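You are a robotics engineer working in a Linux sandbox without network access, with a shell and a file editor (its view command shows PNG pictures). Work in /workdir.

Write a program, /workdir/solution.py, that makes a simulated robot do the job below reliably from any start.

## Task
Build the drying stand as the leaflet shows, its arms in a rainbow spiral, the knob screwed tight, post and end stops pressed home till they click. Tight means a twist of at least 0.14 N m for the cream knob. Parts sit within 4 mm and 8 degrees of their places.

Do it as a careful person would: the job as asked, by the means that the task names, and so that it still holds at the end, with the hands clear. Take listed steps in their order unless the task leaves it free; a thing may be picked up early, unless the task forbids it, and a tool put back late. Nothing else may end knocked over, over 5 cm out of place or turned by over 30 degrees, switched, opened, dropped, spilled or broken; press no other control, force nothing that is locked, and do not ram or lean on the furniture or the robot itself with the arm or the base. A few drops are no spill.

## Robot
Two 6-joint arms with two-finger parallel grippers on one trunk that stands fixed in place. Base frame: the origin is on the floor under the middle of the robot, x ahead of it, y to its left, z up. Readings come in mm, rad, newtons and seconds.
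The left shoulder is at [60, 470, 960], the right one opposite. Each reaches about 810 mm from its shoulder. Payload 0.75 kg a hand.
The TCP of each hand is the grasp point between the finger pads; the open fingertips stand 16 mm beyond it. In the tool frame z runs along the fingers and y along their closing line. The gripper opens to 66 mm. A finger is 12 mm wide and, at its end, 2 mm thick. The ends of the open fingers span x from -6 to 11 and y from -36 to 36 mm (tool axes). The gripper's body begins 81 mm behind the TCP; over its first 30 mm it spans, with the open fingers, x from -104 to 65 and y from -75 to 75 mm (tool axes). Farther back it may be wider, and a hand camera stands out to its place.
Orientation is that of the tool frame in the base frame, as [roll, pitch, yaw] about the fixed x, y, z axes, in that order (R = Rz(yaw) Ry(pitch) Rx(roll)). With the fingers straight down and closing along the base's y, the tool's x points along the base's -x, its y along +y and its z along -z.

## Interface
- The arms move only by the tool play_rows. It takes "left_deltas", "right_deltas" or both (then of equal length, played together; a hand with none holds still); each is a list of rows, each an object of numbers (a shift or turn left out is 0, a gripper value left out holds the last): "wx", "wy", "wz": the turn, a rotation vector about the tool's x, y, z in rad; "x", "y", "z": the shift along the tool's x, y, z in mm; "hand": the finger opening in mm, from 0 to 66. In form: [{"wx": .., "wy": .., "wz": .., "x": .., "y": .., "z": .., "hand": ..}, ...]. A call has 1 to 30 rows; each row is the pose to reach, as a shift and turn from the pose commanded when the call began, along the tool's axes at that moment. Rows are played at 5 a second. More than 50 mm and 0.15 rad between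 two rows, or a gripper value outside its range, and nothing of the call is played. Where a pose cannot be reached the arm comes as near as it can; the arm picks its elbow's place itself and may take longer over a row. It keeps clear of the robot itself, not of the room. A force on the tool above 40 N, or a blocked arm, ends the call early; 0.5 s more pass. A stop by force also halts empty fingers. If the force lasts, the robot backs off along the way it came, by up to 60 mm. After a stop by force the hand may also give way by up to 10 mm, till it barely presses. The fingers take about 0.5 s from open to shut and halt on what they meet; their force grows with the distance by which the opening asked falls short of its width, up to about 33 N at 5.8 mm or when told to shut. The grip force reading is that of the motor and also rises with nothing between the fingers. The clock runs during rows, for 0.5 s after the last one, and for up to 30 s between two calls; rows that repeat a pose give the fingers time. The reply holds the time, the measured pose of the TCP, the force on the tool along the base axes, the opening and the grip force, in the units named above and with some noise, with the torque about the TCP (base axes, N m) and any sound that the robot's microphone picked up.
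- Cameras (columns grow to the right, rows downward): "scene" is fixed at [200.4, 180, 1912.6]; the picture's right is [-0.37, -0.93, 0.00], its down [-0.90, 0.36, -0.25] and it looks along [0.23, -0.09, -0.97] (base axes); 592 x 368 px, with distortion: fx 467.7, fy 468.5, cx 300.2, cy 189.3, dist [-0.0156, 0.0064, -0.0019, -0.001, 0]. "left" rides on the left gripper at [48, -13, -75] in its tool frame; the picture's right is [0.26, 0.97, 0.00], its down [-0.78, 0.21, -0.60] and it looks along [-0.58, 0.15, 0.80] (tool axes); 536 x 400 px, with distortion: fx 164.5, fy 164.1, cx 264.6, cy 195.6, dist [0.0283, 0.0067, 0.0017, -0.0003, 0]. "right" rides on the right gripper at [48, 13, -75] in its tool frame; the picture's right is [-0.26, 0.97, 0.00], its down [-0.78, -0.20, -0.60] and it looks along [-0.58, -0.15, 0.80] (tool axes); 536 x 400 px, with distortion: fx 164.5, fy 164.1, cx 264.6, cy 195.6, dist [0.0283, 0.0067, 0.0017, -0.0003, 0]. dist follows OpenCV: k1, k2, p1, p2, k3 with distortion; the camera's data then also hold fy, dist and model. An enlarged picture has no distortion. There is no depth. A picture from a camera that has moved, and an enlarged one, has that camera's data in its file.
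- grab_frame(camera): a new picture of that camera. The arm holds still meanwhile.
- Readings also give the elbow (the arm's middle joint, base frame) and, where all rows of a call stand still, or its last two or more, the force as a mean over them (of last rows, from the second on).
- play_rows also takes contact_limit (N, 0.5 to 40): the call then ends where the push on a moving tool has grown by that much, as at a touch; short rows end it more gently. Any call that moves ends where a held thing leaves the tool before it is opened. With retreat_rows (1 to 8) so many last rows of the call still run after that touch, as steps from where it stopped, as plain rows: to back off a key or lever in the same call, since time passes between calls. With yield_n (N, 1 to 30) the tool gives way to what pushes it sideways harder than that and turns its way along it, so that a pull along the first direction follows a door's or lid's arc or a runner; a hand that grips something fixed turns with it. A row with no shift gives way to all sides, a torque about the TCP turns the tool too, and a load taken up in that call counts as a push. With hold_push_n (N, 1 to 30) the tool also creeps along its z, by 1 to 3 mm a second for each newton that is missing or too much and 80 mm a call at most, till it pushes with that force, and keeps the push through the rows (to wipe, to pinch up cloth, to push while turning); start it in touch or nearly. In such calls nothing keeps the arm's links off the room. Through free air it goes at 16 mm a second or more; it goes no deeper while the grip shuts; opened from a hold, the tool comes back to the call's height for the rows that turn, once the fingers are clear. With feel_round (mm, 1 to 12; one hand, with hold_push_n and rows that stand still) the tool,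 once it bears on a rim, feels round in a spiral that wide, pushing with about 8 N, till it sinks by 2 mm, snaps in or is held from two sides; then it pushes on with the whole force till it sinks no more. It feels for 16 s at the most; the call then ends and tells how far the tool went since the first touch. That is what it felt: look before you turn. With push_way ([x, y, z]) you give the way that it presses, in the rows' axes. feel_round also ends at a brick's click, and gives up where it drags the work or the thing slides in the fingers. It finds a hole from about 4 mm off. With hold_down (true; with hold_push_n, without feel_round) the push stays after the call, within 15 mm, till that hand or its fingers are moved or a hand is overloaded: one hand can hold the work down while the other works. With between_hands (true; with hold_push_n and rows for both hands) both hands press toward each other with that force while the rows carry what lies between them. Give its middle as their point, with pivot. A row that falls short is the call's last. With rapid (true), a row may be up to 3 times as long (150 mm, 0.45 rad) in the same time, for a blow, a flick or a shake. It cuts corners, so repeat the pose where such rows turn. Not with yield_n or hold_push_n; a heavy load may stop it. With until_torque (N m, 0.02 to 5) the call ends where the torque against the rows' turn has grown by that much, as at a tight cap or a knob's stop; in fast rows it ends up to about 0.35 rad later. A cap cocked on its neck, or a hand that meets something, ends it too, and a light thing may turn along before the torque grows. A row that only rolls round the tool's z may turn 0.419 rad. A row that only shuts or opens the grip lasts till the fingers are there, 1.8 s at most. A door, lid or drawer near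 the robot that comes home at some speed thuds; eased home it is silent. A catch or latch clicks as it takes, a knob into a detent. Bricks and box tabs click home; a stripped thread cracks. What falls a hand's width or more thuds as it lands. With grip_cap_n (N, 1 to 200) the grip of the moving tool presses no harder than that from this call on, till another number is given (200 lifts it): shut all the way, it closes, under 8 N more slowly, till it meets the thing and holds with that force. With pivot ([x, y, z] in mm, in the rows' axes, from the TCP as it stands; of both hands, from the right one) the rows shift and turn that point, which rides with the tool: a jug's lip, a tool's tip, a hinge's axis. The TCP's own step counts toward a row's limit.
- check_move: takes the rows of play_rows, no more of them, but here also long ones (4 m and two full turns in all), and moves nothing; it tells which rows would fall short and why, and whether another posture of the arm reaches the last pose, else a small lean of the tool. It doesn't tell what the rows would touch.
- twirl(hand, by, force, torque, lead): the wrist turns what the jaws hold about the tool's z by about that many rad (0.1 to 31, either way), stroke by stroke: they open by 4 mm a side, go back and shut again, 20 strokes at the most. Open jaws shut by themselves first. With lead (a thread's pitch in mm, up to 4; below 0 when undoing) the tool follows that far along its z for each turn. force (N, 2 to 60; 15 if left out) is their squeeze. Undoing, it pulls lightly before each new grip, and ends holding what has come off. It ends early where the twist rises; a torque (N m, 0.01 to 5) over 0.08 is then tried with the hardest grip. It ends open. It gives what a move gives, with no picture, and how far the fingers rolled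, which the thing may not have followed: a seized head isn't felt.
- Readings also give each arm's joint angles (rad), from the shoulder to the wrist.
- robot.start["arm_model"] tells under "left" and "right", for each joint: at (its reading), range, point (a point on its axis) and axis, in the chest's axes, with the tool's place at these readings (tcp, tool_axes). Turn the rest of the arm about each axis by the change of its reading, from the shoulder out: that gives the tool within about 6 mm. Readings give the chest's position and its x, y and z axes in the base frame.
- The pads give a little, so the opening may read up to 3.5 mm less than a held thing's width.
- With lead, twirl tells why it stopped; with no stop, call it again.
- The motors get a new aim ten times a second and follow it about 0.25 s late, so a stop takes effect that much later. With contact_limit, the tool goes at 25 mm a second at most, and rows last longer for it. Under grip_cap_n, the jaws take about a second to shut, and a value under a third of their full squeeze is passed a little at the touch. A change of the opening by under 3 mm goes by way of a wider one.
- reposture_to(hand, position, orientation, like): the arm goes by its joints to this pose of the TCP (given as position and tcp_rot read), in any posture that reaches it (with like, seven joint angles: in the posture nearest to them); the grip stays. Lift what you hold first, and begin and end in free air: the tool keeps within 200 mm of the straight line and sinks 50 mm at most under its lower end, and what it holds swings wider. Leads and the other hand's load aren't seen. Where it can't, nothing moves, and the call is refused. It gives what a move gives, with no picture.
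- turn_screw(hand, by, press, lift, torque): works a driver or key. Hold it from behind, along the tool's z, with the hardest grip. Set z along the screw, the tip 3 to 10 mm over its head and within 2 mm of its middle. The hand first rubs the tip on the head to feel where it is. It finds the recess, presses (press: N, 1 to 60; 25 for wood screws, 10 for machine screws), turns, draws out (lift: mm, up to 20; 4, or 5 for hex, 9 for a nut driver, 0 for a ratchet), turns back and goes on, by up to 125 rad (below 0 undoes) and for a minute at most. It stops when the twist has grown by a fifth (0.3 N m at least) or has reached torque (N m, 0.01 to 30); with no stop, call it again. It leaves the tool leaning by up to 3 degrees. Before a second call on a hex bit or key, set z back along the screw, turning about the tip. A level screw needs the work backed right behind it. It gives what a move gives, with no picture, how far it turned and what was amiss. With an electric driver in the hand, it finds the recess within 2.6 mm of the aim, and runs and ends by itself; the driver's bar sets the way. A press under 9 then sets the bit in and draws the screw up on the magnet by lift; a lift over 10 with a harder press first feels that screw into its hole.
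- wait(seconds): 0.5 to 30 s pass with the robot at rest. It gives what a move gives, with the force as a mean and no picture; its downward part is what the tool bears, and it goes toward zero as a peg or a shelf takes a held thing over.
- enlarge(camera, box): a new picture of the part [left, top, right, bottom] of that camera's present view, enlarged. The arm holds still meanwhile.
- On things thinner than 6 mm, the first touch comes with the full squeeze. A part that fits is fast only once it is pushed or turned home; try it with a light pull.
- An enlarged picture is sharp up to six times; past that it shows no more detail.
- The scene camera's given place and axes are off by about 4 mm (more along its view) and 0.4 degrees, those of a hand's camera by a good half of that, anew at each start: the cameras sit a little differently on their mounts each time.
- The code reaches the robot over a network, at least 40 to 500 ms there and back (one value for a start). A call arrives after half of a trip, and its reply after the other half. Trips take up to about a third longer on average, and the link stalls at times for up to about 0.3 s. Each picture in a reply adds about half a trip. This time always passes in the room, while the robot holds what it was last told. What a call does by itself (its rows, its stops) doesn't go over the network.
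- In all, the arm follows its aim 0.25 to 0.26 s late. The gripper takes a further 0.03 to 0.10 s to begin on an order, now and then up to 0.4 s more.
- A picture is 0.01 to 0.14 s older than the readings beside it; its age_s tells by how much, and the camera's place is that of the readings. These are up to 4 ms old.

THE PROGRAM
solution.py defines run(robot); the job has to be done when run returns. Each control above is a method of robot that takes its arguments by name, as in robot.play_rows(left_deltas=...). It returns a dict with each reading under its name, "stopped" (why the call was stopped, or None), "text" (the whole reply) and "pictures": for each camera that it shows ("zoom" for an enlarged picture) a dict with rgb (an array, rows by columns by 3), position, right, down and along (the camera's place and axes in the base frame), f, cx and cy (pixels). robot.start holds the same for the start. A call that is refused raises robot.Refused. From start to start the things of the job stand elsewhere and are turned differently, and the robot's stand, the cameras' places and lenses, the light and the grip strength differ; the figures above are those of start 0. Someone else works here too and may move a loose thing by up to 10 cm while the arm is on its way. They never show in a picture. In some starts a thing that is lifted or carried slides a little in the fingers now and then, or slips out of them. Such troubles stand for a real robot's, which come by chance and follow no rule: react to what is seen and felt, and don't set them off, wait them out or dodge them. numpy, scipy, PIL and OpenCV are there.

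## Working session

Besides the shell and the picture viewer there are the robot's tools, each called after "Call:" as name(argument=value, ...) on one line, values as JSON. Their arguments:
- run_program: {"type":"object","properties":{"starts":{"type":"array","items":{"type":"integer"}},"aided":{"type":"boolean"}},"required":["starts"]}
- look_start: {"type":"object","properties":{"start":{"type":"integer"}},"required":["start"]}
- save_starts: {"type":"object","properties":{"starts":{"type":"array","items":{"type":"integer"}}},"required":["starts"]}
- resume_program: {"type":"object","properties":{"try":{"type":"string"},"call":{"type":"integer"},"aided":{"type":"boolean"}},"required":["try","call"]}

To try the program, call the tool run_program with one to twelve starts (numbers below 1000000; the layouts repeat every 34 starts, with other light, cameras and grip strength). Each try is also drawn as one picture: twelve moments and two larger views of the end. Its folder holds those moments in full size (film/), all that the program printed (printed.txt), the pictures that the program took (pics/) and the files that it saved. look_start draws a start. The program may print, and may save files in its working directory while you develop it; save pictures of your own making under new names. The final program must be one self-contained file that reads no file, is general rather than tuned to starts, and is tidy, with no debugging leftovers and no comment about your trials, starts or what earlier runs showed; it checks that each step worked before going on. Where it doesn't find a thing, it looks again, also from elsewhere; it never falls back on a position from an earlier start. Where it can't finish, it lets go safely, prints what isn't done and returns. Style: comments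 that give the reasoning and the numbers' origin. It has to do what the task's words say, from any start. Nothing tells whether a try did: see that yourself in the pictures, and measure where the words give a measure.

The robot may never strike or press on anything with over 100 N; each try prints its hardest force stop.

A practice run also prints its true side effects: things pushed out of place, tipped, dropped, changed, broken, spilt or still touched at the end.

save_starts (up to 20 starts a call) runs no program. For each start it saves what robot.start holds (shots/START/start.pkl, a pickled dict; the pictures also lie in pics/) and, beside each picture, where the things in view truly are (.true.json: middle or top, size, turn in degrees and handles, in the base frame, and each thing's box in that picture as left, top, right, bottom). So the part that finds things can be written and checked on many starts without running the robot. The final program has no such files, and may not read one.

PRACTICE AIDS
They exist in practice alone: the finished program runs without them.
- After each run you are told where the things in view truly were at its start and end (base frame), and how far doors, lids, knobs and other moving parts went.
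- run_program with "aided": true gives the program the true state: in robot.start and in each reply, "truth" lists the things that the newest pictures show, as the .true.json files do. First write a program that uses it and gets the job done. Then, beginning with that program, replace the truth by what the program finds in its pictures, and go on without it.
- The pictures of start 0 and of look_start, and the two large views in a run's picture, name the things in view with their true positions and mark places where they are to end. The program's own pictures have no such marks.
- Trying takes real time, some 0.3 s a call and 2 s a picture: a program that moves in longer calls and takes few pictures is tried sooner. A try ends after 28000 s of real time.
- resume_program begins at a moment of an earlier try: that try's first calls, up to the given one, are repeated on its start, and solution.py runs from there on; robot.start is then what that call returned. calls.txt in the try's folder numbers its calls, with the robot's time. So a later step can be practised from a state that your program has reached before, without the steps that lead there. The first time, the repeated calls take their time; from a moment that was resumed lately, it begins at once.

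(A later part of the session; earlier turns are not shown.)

```bash
cd /workdir/src; cat f_world.py g_planning.py
```

```text
from e_finding import *

# ------------------------------------------------------ what lies where
FLAT, FLIPPED, LYING = np.eye(4), turn(0, np.pi), turn(1, np.pi / 2)
# The ways a thing may lie: its pose over the floor, the height of its clearest outline from
# above, and the headings to try (degrees: step and range). The first way is the usual one.
RESTS = {
    "foot": [(FLAT, 10, 1, 1)],
    "dish": [(FLAT, 20, 1, 1), (shift(z=18) @ FLIPPED, 14, 1, 1)],
    "arm": [(FLAT, 14, 3, 360), (shift(z=19) @ FLIPPED, 20, 3, 360), (shift(z=13) @ turn(0, np.pi / 2), 20, 3, 360)],
    "cradle": [(FLAT, 3, 1.5, 180)],
    "post": [(shift(z=7) @ LYING, 14, 2, 360)],
    "sleeve": [(FLAT, 60, 1, 1), (shift(z=13) @ LYING, 14, 6, 180)],
    "knob": [(FLAT, 20, 1, 1), (shift(z=17) @ LYING, 14, 10, 360)],
    "collar": [(FLAT, 10, 1, 1)],
    "stop": [(FLAT, 20, 1, 1), (shift(z=9.5) @ LYING, 10, 10, 360)],
}
IN_CRADLE = shift(-100.3, 0, 18.6) @ LYING
STOPS = [f"{colour} arm's stop" for colour in HUES]
SURE = 0.55  # share of a part's outline that must lie on edges


class Part:
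    def __init__(self, name, kind):
        self.name, self.kind = name, kind
        self.pose, self.state = None, "lost"  # or "loose", "held", "fitted"

    @property
    def shape(self):
        return SHAPES[self.kind]

    @property
    def middle(self):
        return carry(self.pose, self.shape.middle)[0]


def refine(views, things, frame, spread, search=None, others=(), rounds=6):
    """Fit one motion to all the things (shape, pose); spread and search are along the frame's axes.
    Returns the motion, and the share of the outlines on edges in all pictures and in the last."""
    cameras = inv(np.array([view.pose() for view in views]))[:, None]
    shapes, poses = zip(*things, *others)
    poses, moving = np.array(poses), np.arange(len(poses))[:, None, None] < len(things)

    def motion(x):
        return frame @ twist(x) @ inv(frame)

    x, hits, counts = fit(views, shapes, lambda x: cameras @ np.where(moving, motion(x) @ poses, poses),
                          np.array(spread, float), search, rounds, wanted=len(things))
    return motion(x), hits.sum() / max(counts.sum(), 25), hits[-1].sum() / max(counts[-1].sum(), 25)


def best_views(views, point, count=8):
    """The pictures that show this place largest and from above."""
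    def worth(view):
        camera = view.pose()
        near = carry(inv(camera), point)[0]
        pixel = view.pixels(near)
        if near[2] < 20 or not view.within(pixel, 10) or not view.open_area[int(pixel[1]), int(pixel[0])]:
            return 0
        return view.focal[0] * (camera[2, 3] - point[2]) / np.dot(near, near)
    return sorted([v for v in views if worth(v) > 0], key=worth)[-count:]


class World:
    """The mat and the parts, as last seen."""

    def __init__(self):
        kinds = {**{kind: kind for kind in RESTS if kind not in ("arm", "stop")},
                 **dict.fromkeys(HUES, "arm"), **dict.fromkeys(STOPS, "stop")}
        self.parts = {name: Part(name, kind) for name, kind in kinds.items()}
        self.mat = None

    def inside_mat(self, x, y):
        """How far a place is within the mat's edge; below zero outside."""
        back = inv(self.mat)
        return np.minimum(*[MAT_SIZE[k] / 2 - np.abs(back[k, 0] * x + back[k, 1] * y + back[k, 3]) for k in (0, 1)])

    def floor(self, x, y):
        if self.mat is None:
            return MAT_TOP + 0 * x
        return np.where(self.inside_mat(x, y) > 0, MAT_TOP, TABLE_TOP)

    def others(self, *parts, around=None):
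        """Shape and pose of all things but these that lie or stand somewhere known."""
        return [(p.shape, p.pose) for p in self.parts.values() if p not in parts and p.state in ("loose", "fitted")
                and (around is None or np.linalg.norm(p.middle - around) < 120 + p.shape.radius)]

    def taken(self, shape, pose):
        """Would a thing there share room with a part that is known already?"""
        inwards = shape.middle - shape.edges[::3, :3]
        points = carry(pose, shape.edges[::3, :3] + 5 * inwards / np.linalg.norm(inwards, axis=1)[:, None])
        return any(np.mean(other.distance(carry(inv(place), points)) < 0) > 0.15
                   for other, place in self.others(around=carry(pose, shape.middle)[0]))

    def guesses(self, kind, views, top, maps, ways):
        """Rough poses for a part of this kind, the likeliest first."""
        cradle = self.parts["cradle"]
        if kind == "post" and cradle.state == "loose":
            yield from (cradle.pose @ turn(2, way) @ IN_CRADLE for way in (0, np.pi))
        for rest, height, step, span in RESTS[kind][ways]:
            if height not in maps:
                maps[height] = top.edges(views, height)
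            for score, pose in top.matches(maps[height], SHAPES[kind], rest, height, np.arange(0, span, step) * DEG):
                if score > 0.15:
                    yield shift(z=self.floor(*carry(pose, SHAPES[kind].middle)[0, :2])) @ pose

    def checked(self, shape, pose, views):
        """Fit a guess to the pictures, flat as guessed and then free to lean. Returns share and pose."""
        middle = carry(pose, shape.middle)[0]
        near, others = best_views(views, middle), self.others(around=middle)
        if not near:
            return 0, pose
        best, tip = (0, pose), 4 / shape.radius
        # Before the mat is known the arms' errors are too, so that heights and tilts mean little.
        for leaning in (True,) if self.mat is None else (False, True):
            motion, share, _ = refine(near, [(shape, pose)], shift(*middle),
                                      [5, 5, 4, 2 * tip, 2 * tip, 0.1] if leaning else [5, 5, 1.5, 1e-3, 1e-3, 0.1],
                                      [2, 2, 2, tip, tip, 0.02] if leaning else [2, 2, 1, 0, 0, 0.02], others, 5)
            if self.mat is None or share > best[0] + 0.04 and abs(carry(motion, middle)[0, 2] - middle[2]) < 5 + 3 * leaning:
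                best = share, motion @ pose
            if best[0] > 0.7 or self.mat is None or abs(self.inside_mat(*middle[:2])) > shape.radius + 3:
                break  # only across the mat's edge may a part lean
        return best

    def search(self, views, kinds=RESTS, region=WHOLE_TABLE, sure=SURE):
        """Look for the lost parts of these kinds: big ones first, and the usual way of lying first."""
        top, maps = TopView(region, self.floor), {}
        for ways, kind in itertools.product((slice(0, 1), slice(1, None)), kinds):
            shape, lost = SHAPES[kind], [p for p in self.parts.values() if p.kind == kind and p.state == "lost"]
            found = []
            for pose in self.guesses(kind, views, top, maps, ways) if lost else ():
                if not self.taken(shape, pose):
                    found.append(self.checked(shape, pose, views))
                if len(found) >= 2 * len(lost) + 3 or sum(f[0] > 0.7 for f in found) >= len(lost) + (kind == "post"):
                    break
            for share, pose in sorted(found, key=lambda f: -f[0]):
                if share > sure and lost and not self.taken(shape, pose):
                    part = self.parts[colour_of(views, pose)] if kind == "arm" else lost[0]
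                    if part in lost:
                        lost.remove(part)
                        part.pose, part.state = pose, "loose"
                        note("found", part.name, share, pose[:3, 3], lean(pose) / DEG)  # dev
                elif share > 0.42: note("rejected", kind, share, pose[:3, 3])  # dev

    def find_mat(self, views):
        top = TopView(WHOLE_TABLE)
        headings = np.arange(-12, 12.1, 0.5) * DEG
        mat = shift(z=MAT_TOP) @ top.matches(top.edges(views, 0), SHAPES["mat"], FLAT, 0, headings)[0][1]
        self.mat = refine(views, [(SHAPES["mat"], mat)], mat, [8, 8, 0.01, 1e-5, 1e-5, 0.02],
                          [3, 3, 0, 0, 0, 0.005])[0] @ mat

    def calibrate(self, arms, views, slack):
        """Fit the arms' errors to the parts that lie flat, well within the mat or well off it."""
        flat = [p for p in self.parts.values() if p.state == "loose" and lean(p.pose) < 6 * DEG
                and np.ptp(self.floor(*carry(p.pose, p.shape.edges[:, :3])[:, :2].T)) == 0]
        if len(flat) < 4:
            raise Trouble("too few parts are in sight")
        poses = [shift(*p.pose[:2, 3], self.floor(*p.middle[:2])) @ turn(2, heading(p.pose)) for p in flat]
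        for part, pose in zip(flat, align_finely(arms, views, [p.shape for p in flat], poses, slack)):
            part.pose = pose

    def take_stock(self, arms, views):
        """From the first pictures: the arms' errors, by the big parts, and then all that lies there."""
        align_roughly(arms, views)
        self.search(views, ["foot", "dish", "arm"], sure=0.3)
        self.calibrate(arms, views, 2.0)
        self.calibrate(arms, views, 0.7)
        self.find_mat(views)
        for part in self.parts.values():
            part.state = "lost"
        self.search(views)
        self.calibrate(arms, views, 0.4)


def colour_of(views, pose):
    """The colour of the arm that lies there, from the hues along its bar."""
    points = carry(pose, [(x, 0, 8) for x in range(20, 105, 5)])
    colours = []
    for view in best_views(views, carry(pose, SHAPES["arm"].middle)[0]):
        pixels = view.pixels(carry(inv(view.pose()), points))
        columns, rows = pixels[view.within(pixels)].round().astype(int).T
        colours.append(view.rgb[rows, columns][view.open_area[rows, columns] > 0])
    hue, saturation, _ = hue_and_depth(np.concatenate(colours)[None])
    mean = np.angle(np.sum(saturation * np.exp(1j * hue * DEG)), deg=True)
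    return min(HUES, key=lambda name: abs(wrap(mean - HUES[name], 360)))
from f_world import *

# ---------------------------------------------------------------- planning


def box_points(low, high, step=12):
    axes = [np.linspace(a, b, int(np.ceil((b - a) / step)) + 1) for a, b in zip(low, high)]
    points = np.stack(np.meshgrid(*axes), -1).reshape(-1, 3)
    return points[((points == low) | (points == high)).any(1)]


@functools.cache
def hand_points(side, opening):
    """Points all over a hand, in the tool's frame, and the room that each is to have (mm)."""
    heights = np.linspace(FINGER[-1, 0], FINGER[0, 0] - 1.5, 18)
    finger = finger_points(np.array([np.interp(heights, FINGER[::-1, 0], c) for c in FINGER[::-1].T]).T, opening)
    points = np.concatenate([
        finger, finger * [1, -1, 1],
        box_points((-20, -75, -103), (27, 75, -70)),  # rail
        box_points((-104, -25, -133), (-45, 25, -88)),  # the big camera
        box_points((41, 4, -96), (62, 22, -74)) * [1, 1 if side == "right" else -1, 1],  # the small one
        box_points((-40, -30, -220), (30, 30, -103), 20)])  # motor and wrist
    return points, np.interp(points[:, 2], [-70, 10], [6, 0])


def pinch(height, depth, tilt):
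    """Fingers on an upright thing: depth mm from their tips they pass its axis at about this
    height, but their lower corner stays 2 mm over its underside."""
    aside = np.clip(tilt / (20 * DEG), -1, 1) * (depth < 7) * 4
    height = max(height, 2 + depth * np.cos(tilt) + (8 - abs(aside)) * abs(np.sin(tilt)))
    return shift(z=height) @ pointing(0, tilt) @ shift(-aside, 0, depth - 16)


def grasps(places, height, depth, tilts, liked):
    """All tool poses in a part's frame for these places and tilts, and how much each is disliked."""
    tilts = np.array(tilts) * DEG
    poses = np.array(places)[:, None] @ np.array([pinch(height, depth, t) for t in tilts])
    dislike = np.tile(((tilts - liked * DEG) / (35 * DEG)) ** 2, len(places))
    return poses.reshape(-1, 4, 4), dislike


AROUND = turn(2, np.arange(0, 360, 15) * DEG)
SIXTHS, HALVES = AROUND[::4], AROUND[::12]
SMALL_TILTS, BIG_TILTS = range(-45, 50, 5), [t for t in range(-90, 95, 5) if abs(t) >= 40]
# The width between the fingers, and the grasps. A positive tilt has the camera underneath.
WIDTHS = {"foot": 34, "post": 14, "dish": 3, "sleeve": 26, "arm": 8, "collar": 30, "knob": 34, "stop": 19}
GRASPS = {
    "foot": grasps(AROUND, 29, 12, SMALL_TILTS, 10),
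    "post": grasps(AROUND[::2], 68, 10, BIG_TILTS, 60),
    "dish": grasps([t @ shift(y=y) for t in AROUND for y in (-55, 55)], 11, 6, SMALL_TILTS, 20),
    "sleeve": grasps(AROUND, 42, 12, range(-90, 95, 5), 40),
    "arm": grasps([shift(x) @ t for x in (42, 50, 58) for t in HALVES], 7, 5, SMALL_TILTS, -10),
    "collar": grasps(AROUND, 5, 3, SMALL_TILTS, 0),
    "knob": grasps(AROUND, 14, 11, SMALL_TILTS, 0),
    "stop": grasps(AROUND, 11, 8, SMALL_TILTS, 0),
}
# At the stand, the knob is turned by the wrist's roll, and the camera has to see under a stop.
SEATING = {**GRASPS, "knob": grasps(AROUND, 14, 11, [0], 0), "stop": grasps(AROUND, 11, 8, range(0, 45, 5), 15)}
STAND_OFF = 65  # mm from which a part is looked at before the fingers go round it
LIFT = 45
SIGHT = np.array([-0.17, 0, 0.985])  # from the camera, well clear of the fingertips


class Planner(Arm):
    """An arm that knows the room it needs."""

    def __init__(self, robot, side, world):
        super().__init__(robot, side)
        self.world = world
        self.load, self.grip = None, None  # the part that is held, and its pose in the tool's frame

    def room(self, q, opening, things, load=()):
        """For each set of readings, the least room (mm) that hand, forearm and load have to spare."""
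        q = np.atleast_2d(q)
        points, needs = hand_points(self.side, round(opening))
        points, needs = np.r_[points, np.reshape(load, (-1, 3))], np.r_[needs, np.zeros(len(load)), [45] * 8]
        elbow, wrist = (SHOULDER[self.side] + frame[:, None, :3, 3] for frame in links(q)[2:4])
        points = np.concatenate([carry(self.tool(q), points),
                                 elbow + np.linspace(0, 1, 8)[:, None] * (wrist - elbow)], 1)
        spare = points[..., 2] - self.world.floor(points[..., 0], points[..., 1]) - needs
        least = np.minimum(spare.min(1), 40)
        for shape, pose in [(SHAPES["behind"], self.world.mat), *things]:
            near = shape.distance(carry(inv(pose), points[:, ::25].reshape(-1, 3))).reshape(len(q), -1).min(1) < 100
            if near.any():
                least[near] = np.minimum(least[near], (shape.distance(carry(inv(pose), points[near])) - needs).min(1))
        return least

    def outline(self):
        """Points of the load, in the tool's frame."""
        return carry(self.grip, self.load.shape.edges[::12, :3]) if self.load else ()

    def strain(self, q):
        """How awkward postures are: near a joint's end, stretched out, or with the wrist straight."""
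        soft = np.array([20, 15, 25, 60, 20, 30]) * DEG
        nearness = np.maximum(1 - np.minimum(q - LOWEST, HIGHEST - q) / soft, 0)
        return np.nan_to_num((nearness ** 2).sum(-1) * 3 + 0.1 * q[..., 5] ** 2, nan=np.inf)

    def raised(self, pose, height):
        """The pose lifted, and drawn in a little, as the reach shrinks with the height."""
        inwards = SHOULDER[self.side][:2] - pose[..., :2, 3]
        inwards *= 0.2 * height / np.linalg.norm(inwards, axis=-1, keepdims=True)
        return shift(inwards[..., 0], inwards[..., 1], height) @ pose

    def taking(self, poses):
        """Readings (on the last axis but one) for taking hold at these tool poses: before, there, after."""
        return self.solve(np.stack([poses @ shift(z=-STAND_OFF), poses, self.raised(poses, LIFT)], -3))

    def giving(self, poses, rise):
        """The same for coming down by rise mm to these tool poses and backing away."""
        return self.solve(np.stack([shift(z=rise) @ poses, poses, poses @ shift(z=-40)], -3))

    def spare(self, q, part, things):
        """The room along the way through these readings, with the fingers open for the part."""
        return self.room(np.concatenate([np.linspace(q[0], q[1], 5), np.linspace(q[1], q[2], 3)[1:]]),
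                         WIDTHS[part.kind] + 16, things).min()

    def plan(self, part, goals, rise, start=None, cost=0.0, more=(), seating=True):
        """The best way to bring the part to one of the goals, from start or as it is held.
        Returns (cost, grasp, goal), or None."""
        held = start is None and self.load is part
        start = part.pose if start is None else start
        holds, dislike = (inv(self.grip)[None], np.zeros(1)) if held else (SEATING if seating else GRASPS)[part.kind]
        things = [*self.world.others(part), *more]
        taking = self.taking(start @ holds)
        costs = dislike + (0 if held else self.strain(taking).max(-1))
        able = np.nonzero(np.isfinite(costs))[0]
        giving = self.giving(np.array(goals)[:, None] @ holds[able], rise)
        costs = costs[able] + np.reshape(cost, (-1, 1)) + self.strain(giving).max(-1)
        known = {}

        def tightness(q, pose):
            key = tuple(np.round(q[1], 3))
            if key not in known:
                spare = min(self.spare(q, part, things), self.clear_of(part, pose, q[1]))
                known[key] = np.inf if spare < -1 else max(2 - spare, 0) / 2
            return known[key]

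        best = None
        for g, k in zip(*np.unravel_index(np.argsort(costs, axis=None), costs.shape)):
            total = costs[g, k]
            if total >= (best[0] if best else np.inf):
                break
            total += 0 if held else tightness(taking[able[k]], start)
            total += tightness(giving[g, k], goals[g]) if total < np.inf else 0
            if total < (best[0] if best else np.inf):
                best = total, holds[able[k]], goals[g]
        return best

    def ease(self, part, starts, goals, rise):
        """The least strain with which the part could be brought to a goal from each start, room aside."""
        holds, dislike = SEATING[part.kind]
        costs = dislike + self.strain(self.giving(goals[:, None] @ holds, rise)).max(-1).min(0)
        able = np.argsort(costs)[:len(costs) // 2]
        near = np.linalg.norm(starts[:, :2, 3] - SHOULDER[self.side][:2], axis=1) < 760
        ease = np.full(len(starts), np.inf)
        ease[near] = (costs[able] + self.strain(self.solve(starts[near, None] @ holds[able]))).min(1)
        return ease

    def clear_of(self, part, pose, q):
        """The room between a part and the hand that holds it, the fingers apart."""
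        points, needs = hand_points(self.side, WIDTHS[part.kind])
        body = points[:, 2] < -69
        return (part.shape.distance(carry(inv(pose) @ self.tool(q), points[body])) - needs[body]).min()

    def vantage(self, point, distance, earlier=()):
        """Readings at which the camera sees the point past the fingers, unlike at the earlier ones."""
        turns = pointing(np.arange(0, 360, 20)[:, None] * DEG, np.arange(-30, 46, 15) * DEG).reshape(-1, 4, 4)
        q = self.solve(shift(*point) @ turns @ shift(*-self.mount[:3, 3] - distance * SIGHT))
        sights = turns[:, :3, :3] @ SIGHT
        costs = self.strain(q) + 0.3 * np.abs(q - self.q).sum(1) + 4 * (1 + sights[:, 2])
        for tool in map(self.tool, earlier):
            costs += 4 * np.exp(-np.sum((sights - tool[:3, :3] @ SIGHT) ** 2, 1) / 0.15) + turns[:, :3, 0] @ tool[:3, 0]
        for k in np.argsort(costs):
            if np.isfinite(costs[k]) and self.room(q[k], self.opening, self.world.others())[0] > 15:
                return q[k]
        raise Trouble("the place can't be looked at")

    def route(self, goal, opening):
        """Readings to pass on the way to the goal: straight if there is room, else over the top."""
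        things = self.world.others()
        load = self.outline()

        def spare(a, b):
            path = np.r_[[a], between(a, b, 0.3)]
            return path, self.room(path, opening, things, load)

        def ways_out(q):
            """Postures higher up that are reached from q without coming closer to anything."""
            tool, ways = self.tool(q), [[]]
            for back, height in ((0, 50), (0, 110), (60, 0), (60, 80), (0, 180), (60, 170), (0, 260)):
                for way in ([self.solve(self.raised(tool @ shift(z=-back), height))], [q - [0, height / 500, 0, 0, 0, 0]]):
                    if np.all(way[0] >= LOWEST):
                        room = spare(q, way[0])[1]
                        if room.min() >= min(room[0] - 1.5, 15):
                            ways.append(way)
                            break
            return ways

        best = (-np.inf, [])
        for hard in (False, True):
            ways = itertools.product(ways_out(self.q), ways_out(goal)) if hard else [([], [])]
            for out, back in sorted(ways, key=lambda w: np.abs(np.diff([self.q, *w[0], *w[1], goal], axis=0)).sum()):
                path, room = spare((out or [self.q])[0], (back or [goal])[0])
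                # The arm trails its aim, so the room has to grow with the distance from both ends.
                places = carry(self.tool(path), [(0, 0, 0), (-100, 0, -100)])
                ends = [np.linalg.norm(places - places[k], axis=2).max(1) for k in (0, -1)]
                wanted = np.minimum(22, np.minimum(room[0] + 0.1 * ends[0], room[-1] + 0.1 * ends[1]) - 1.5)
                if np.all(room >= wanted):
                    return out + back + [goal]
                best = max(best, (room.min(), out + back + [goal]), key=lambda b: b[0])
        if best[0] < 3:
            raise Trouble("no free way for the hand")
        return best[1]
```

```bash
cd /workdir/src; cat h_hand.py
```

```text
from g_planning import *

# ------------------------------------------------- moving, looking, holding
PARKED = shift(330, -560, 1050) @ pointing(-20 * DEG, 0)  # for the right hand
MIRROR = np.diag([1.0, -1, 1, 1])


class Hand(Planner):
    def __init__(self, robot, side, world):
        super().__init__(robot, side, world)
        self.wide = View(robot.start["pictures"][side], self)

    def own(self, pose):
        """A pose for the right hand, mirrored if this is the left."""
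        return pose if self.side == "right" else MIRROR @ pose @ MIRROR

    def move(self, path, opening=None, free=True, **options):
        if not np.isfinite(path).all():
            raise Trouble("a pose is out of reach")
        moved = np.abs(path[-1] - self.q) > 3 * FRICTION
        stopped = self.follow(path, opening, **options)
        note("   move", self.side, len(path), (path[-1] - self.q) * 1000, "bias", self.bias * 1000, self.force)  # dev
        self.checked(stopped)
        if free:
            self.bias += 0.4 * moved * np.clip(path[-1] - self.q, -0.03, 0.03)

    def travel(self, goal, opening=None):
        """Go to these readings by a free way, halting at its corners so as not to cut them."""
        if not np.isfinite(goal).all():
            raise Trouble("a pose is out of reach")
        corners = self.route(goal, max(self.opening, opening or 0))
        self.move(np.concatenate([[*between(a, b, 0.7 if self.load else 0.9), b]
                                  for a, b in itertools.pairwise([self.q, *corners])]), opening)

    def glide(self, pose, step=10, **options):
        """Go to a tool pose in a straight line, step mm a row."""
        now = self.tool()
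        way = untwist(inv(now) @ pose)
        rows = int(max(np.linalg.norm(way[:3]) / step, np.linalg.norm(way[3:]) / 0.08)) + 1
        self.move(self.solve(np.array([now @ twist(way * (k + 1) / rows) for k in range(rows)])), **options)

    def nudge(self, way, point):
        """Shift a point of the tool by a few mm with the three big joints. They move in jerks of
        1 to 2 mm, so the aims go 80 % of the way; a joint that is to stay is eased. The wrist
        jerks by 3 mm and is left alone."""
        step = np.linalg.solve(jacobian(self.q, point)[:3, :3], way)
        sense, lag = np.sign(step) * (np.abs(step) > 0.0009), (self.aim - self.rest(self.q))[:3]
        lead = np.where(sense == 0, 0.7 * lag, sense * np.maximum(0.8 * FRICTION[:3], sense * lag) + 0.8 * step)
        self.checked(self.play([self.aim + np.r_[lead - lag, 0, 0, 0]] * 2))

    def settle(self, pose, point, tolerance):
        """Bring a point of the tool to where this pose has it."""
        for _ in range(7):
            miss = (carry(pose, point) - carry(self.tool(), point))[0]
            note("   settle", miss)  # dev
            if np.hypot(*miss[:2]) < tolerance and abs(miss[2]) < max(tolerance, 1.3):
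                return
            self.nudge(np.clip(miss, -6, 6), point)

    def overreach(self, point):
        """How far (mm) the aim lies beyond the tool, friction apart: it presses with some 1.5 N a mm."""
        lag = self.aim - self.rest(self.q)
        return jacobian(self.q, point)[:3] @ (lag - np.clip(lag, -FRICTION, FRICTION))

    def checked(self, stopped):
        if stopped:
            raise Trouble(f"the {self.side} hand was stopped: {stopped}")

    def fingers(self, opening, **options):
        self.play([self.aim] * 3, opening, **options)

    def park(self):
        self.travel(self.solve(self.own(PARKED)), 0)

    def picture(self, points=None):
        """A picture enlarged round these points, or of the whole view."""
        return View(self.snap(None if points is None else self.box_round(points)), self)

    def box_round(self, points):
        pixels, size = self.wide.pixels(carry(inv(self.tool() @ self.lens()), points)), self.wide.size
        low, high = np.clip(pixels.min(0), 0, size), np.clip(pixels.max(0), 0, size)
        half = size / 2 * np.clip(((high - low) / size).max(), 1 / 6, 0.9)
        middle = np.clip((low + high) / 2, half, size - half)
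        return np.r_[middle - half, middle + half].round().astype(int).tolist()

    def snap(self, box=None):
        if box is None:
            return self.robot.grab_frame(camera=self.side)["pictures"][self.side]
        return self.robot.enlarge(camera=self.side, box=box)["pictures"]["zoom"]

    def sees(self, tool, points):
        """Would the camera see these points from this tool pose, past the fingers and their load?"""
        camera = tool @ self.lens()
        near = carry(inv(camera), points)
        screens = [(fingers_shape(self.opening), tool)] + ([(self.load.shape, tool @ self.grip)] if self.load else [])
        return (self.wide.within(self.wide.pixels(near), 8).all() and near[:, 2].min() > 15
                and not any(shape.hides(carry(inv(pose), points), (inv(pose) @ camera)[:3, 3]).any() for shape, pose in screens))

    def look_round(self, place, distance, count=3):
        """Pictures of a place's surroundings from several sides."""
        views, stations = [], []
        for _ in range(count):
            stations.append(self.vantage(place, distance, stations))
            self.travel(stations[-1], None if self.load else 0)
            views += [self.picture(), self.picture(ball(place, 0.5 * distance))]
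        return views

    def look_at(self, part, views, search=3.0):
        """Take one more picture of a part that is not held, and fit its pose to all of them."""
        views.append(self.picture(ball(part.middle, part.shape.radius + 2 * search + 2)))
        tip = 1 / part.shape.radius
        motion, share, last = refine(views, [(part.shape, part.pose)], shift(*part.middle),
                                     [4, 4, 2, 0.01 + tip / 4, 0.01 + tip / 4, 0.06],
                                     np.array([1, 1, 0.5, 0.003, 0.003, 0.01]) * search,
                                     self.world.others(part, around=part.middle))
        note("  look_at", part.name, share, last, carry(motion, part.middle)[0] - part.middle, untwist(motion)[3:] / DEG)  # dev
        note.picture(views[-1], [(part.shape, motion @ part.pose)], part.name)  # dev
        if last < 0.45:
            part.state = "lost"
            raise Trouble(f"the {part.name} is not where it was")
        part.pose = motion @ part.pose

    def grab(self, part, grasp):
        """Shut the fingers on a part, looking at it again and again on the way in."""
        width, views = WIDTHS[part.kind], []
        self.travel(self.solve(part.pose @ grasp @ shift(z=-STAND_OFF)), width + 20)
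        self.look_at(part, views)
        self.glide(part.pose @ grasp @ shift(z=-28))
        self.look_at(part, views, 1.5)
        self.glide(part.pose @ grasp, 6, free=False)
        self.settle(part.pose @ grasp, TIP, 1.5 if part.kind != "foot" else 3)
        self.look_at(part, views, 1.0)
        self.fingers(0)
        note("  closed", self.opening)  # dev
        if not width - 5 < self.opening < width + 3 or self.opening < 0.3:
            self.fingers(width + 20)
            self.glide(self.tool() @ shift(z=-40))
            raise Trouble(f"the fingers missed the {part.name}")
        self.load, part.state, self.grip = part, "held", inv(self.tool()) @ part.pose
        self.grip[1, 3] -= (self.grip @ grasp)[1, 3]  # the fingers have centred it

    def take(self, part, grasp):
        self.grab(part, grasp)
        self.glide(self.raised(self.tool(), LIFT), 8)
        self.check_hold()

    def drag(self, goal):
        """Slide the held foot straight to the goal. That takes some 12 N. The aim leads by half of
        it, as the foot slips on in jerks; what is still missing then is added."""
        now = self.tool() @ self.grip
        way, angle = goal[:3, 3] - now[:3, 3], wrap(heading(goal) - heading(now))
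        length = np.hypot(*way[:2]) + 1e-6
        shares = np.linspace(0, 1, int(max(length / 10, abs(angle) / 0.04)) + 2)
        path = self.solve(shift(*np.outer(way, shares)) @ shift(*now[:3, 3]) @ turn(2, angle * shares)
                          @ shift(*-now[:3, 3]) @ self.tool())
        self.move(path + self.lag(path, np.r_[way[:2] / length * 6, 3], TIP), free=False)
        missing = (goal - self.tool() @ self.grip)[:2, 3] @ way[:2] / length
        note("   drag", way, angle / DEG, self.force, self.opening, missing)  # dev
        if missing > 6:
            more = self.solve(shift(*way / length * min(missing, 25)) @ self.tool()) - self.q
            self.play(self.aim + np.outer([0.3, 0.6, 0.9, 0.9], np.nan_to_num(more)))
        self.play([self.rest(self.q)] * 2)

    def read_socket(self, foot):
        """Find how the foot's hexagon is turned, from a close picture of it."""
        middle = carry(foot.pose, [0, 0, BOSS_HEIGHT])[0]
        view = self.picture(ball(middle, 24))
        fits = []
        for pose in foot.pose @ turn(2, np.arange(-24, 25, 12) * DEG):
            motion, share, _ = refine([view], [(SHAPES["socket"], pose)], shift(*middle), [2, 2, 0.5, 1e-3, 1e-3, 0.2],
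                                      [1, 1, 0.2, 0, 0, 0.08])
            fits.append((share, motion @ pose))
        share, pose = max(fits, key=lambda f: f[0])
        note("  socket", [(round(s, 2), round(heading(p) / DEG, 1)) for s, p in fits])  # dev
        note.picture(view, [(SHAPES["socket"], pose)], "socket")  # dev
        foot.pose = foot.pose @ turn(2, heading(inv(foot.pose) @ pose))

    def check_hold(self, view=None):
        """See how the part sits in the fingers."""
        part = self.load
        view = view or self.picture(ball(carry(self.tool() @ self.grip, part.shape.edges[::9, :3]), 6))
        tool = self.tool(view.q)
        motion, share, _ = refine([view], [(part.shape, tool @ self.grip)], tool @ shift(*TIP),
                                  [2, 1.5, 2, 0.02, 0.06, 0.02], [1.5, 1.5, 1.5, 0.01, 0.03, 0.01],
                                  self.world.others(around=tool[:3, 3]))
        note("  hold", part.name, share, untwist(inv(tool) @ motion @ tool) / [1, 1, 1, DEG, DEG, DEG], self.opening)  # dev
        note.picture(view, [(part.shape, motion @ tool @ self.grip)], "hold")  # dev
        self.grip = inv(tool) @ motion @ tool @ self.grip
        part.pose = tool @ self.grip

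    def let_go(self, state):
        """Ease off, open the fingers and draw them back."""
        part = self.load
        part.pose, part.state, self.load = self.tool() @ self.grip, state, None
        self.fingers(WIDTHS[part.kind] + 14)
        self.glide(self.tool() @ shift(z=-40), 8)

    def put(self, goals, cost=0.0):
        """Set the held part down on the table in one of these poses."""
        part = self.load
        plan = self.plan(part, goals, LIFT, cost=cost)
        if not plan:
            raise Trouble(f"no place is in reach for the {part.name}")
        self.travel(self.solve(shift(z=LIFT) @ plan[2] @ inv(self.grip)))
        self.check_hold()
        self.glide(shift(z=7) @ plan[2] @ inv(self.grip))
        self.glide(shift(z=-2) @ plan[2] @ inv(self.grip), 3, free=False)
        self.let_go("loose")
        part.pose = plan[2]
        self.look_at(part, [])


TIP = np.array([0.0, 0.0, 10.0])  # the middle of the pads


def ball(points, radius):
    """Points that span the room within radius of the given ones."""
    return (np.atleast_2d(points)[:, None] + radius * np.r_[np.eye(3), -np.eye(3)]).reshape(-1, 3)
```

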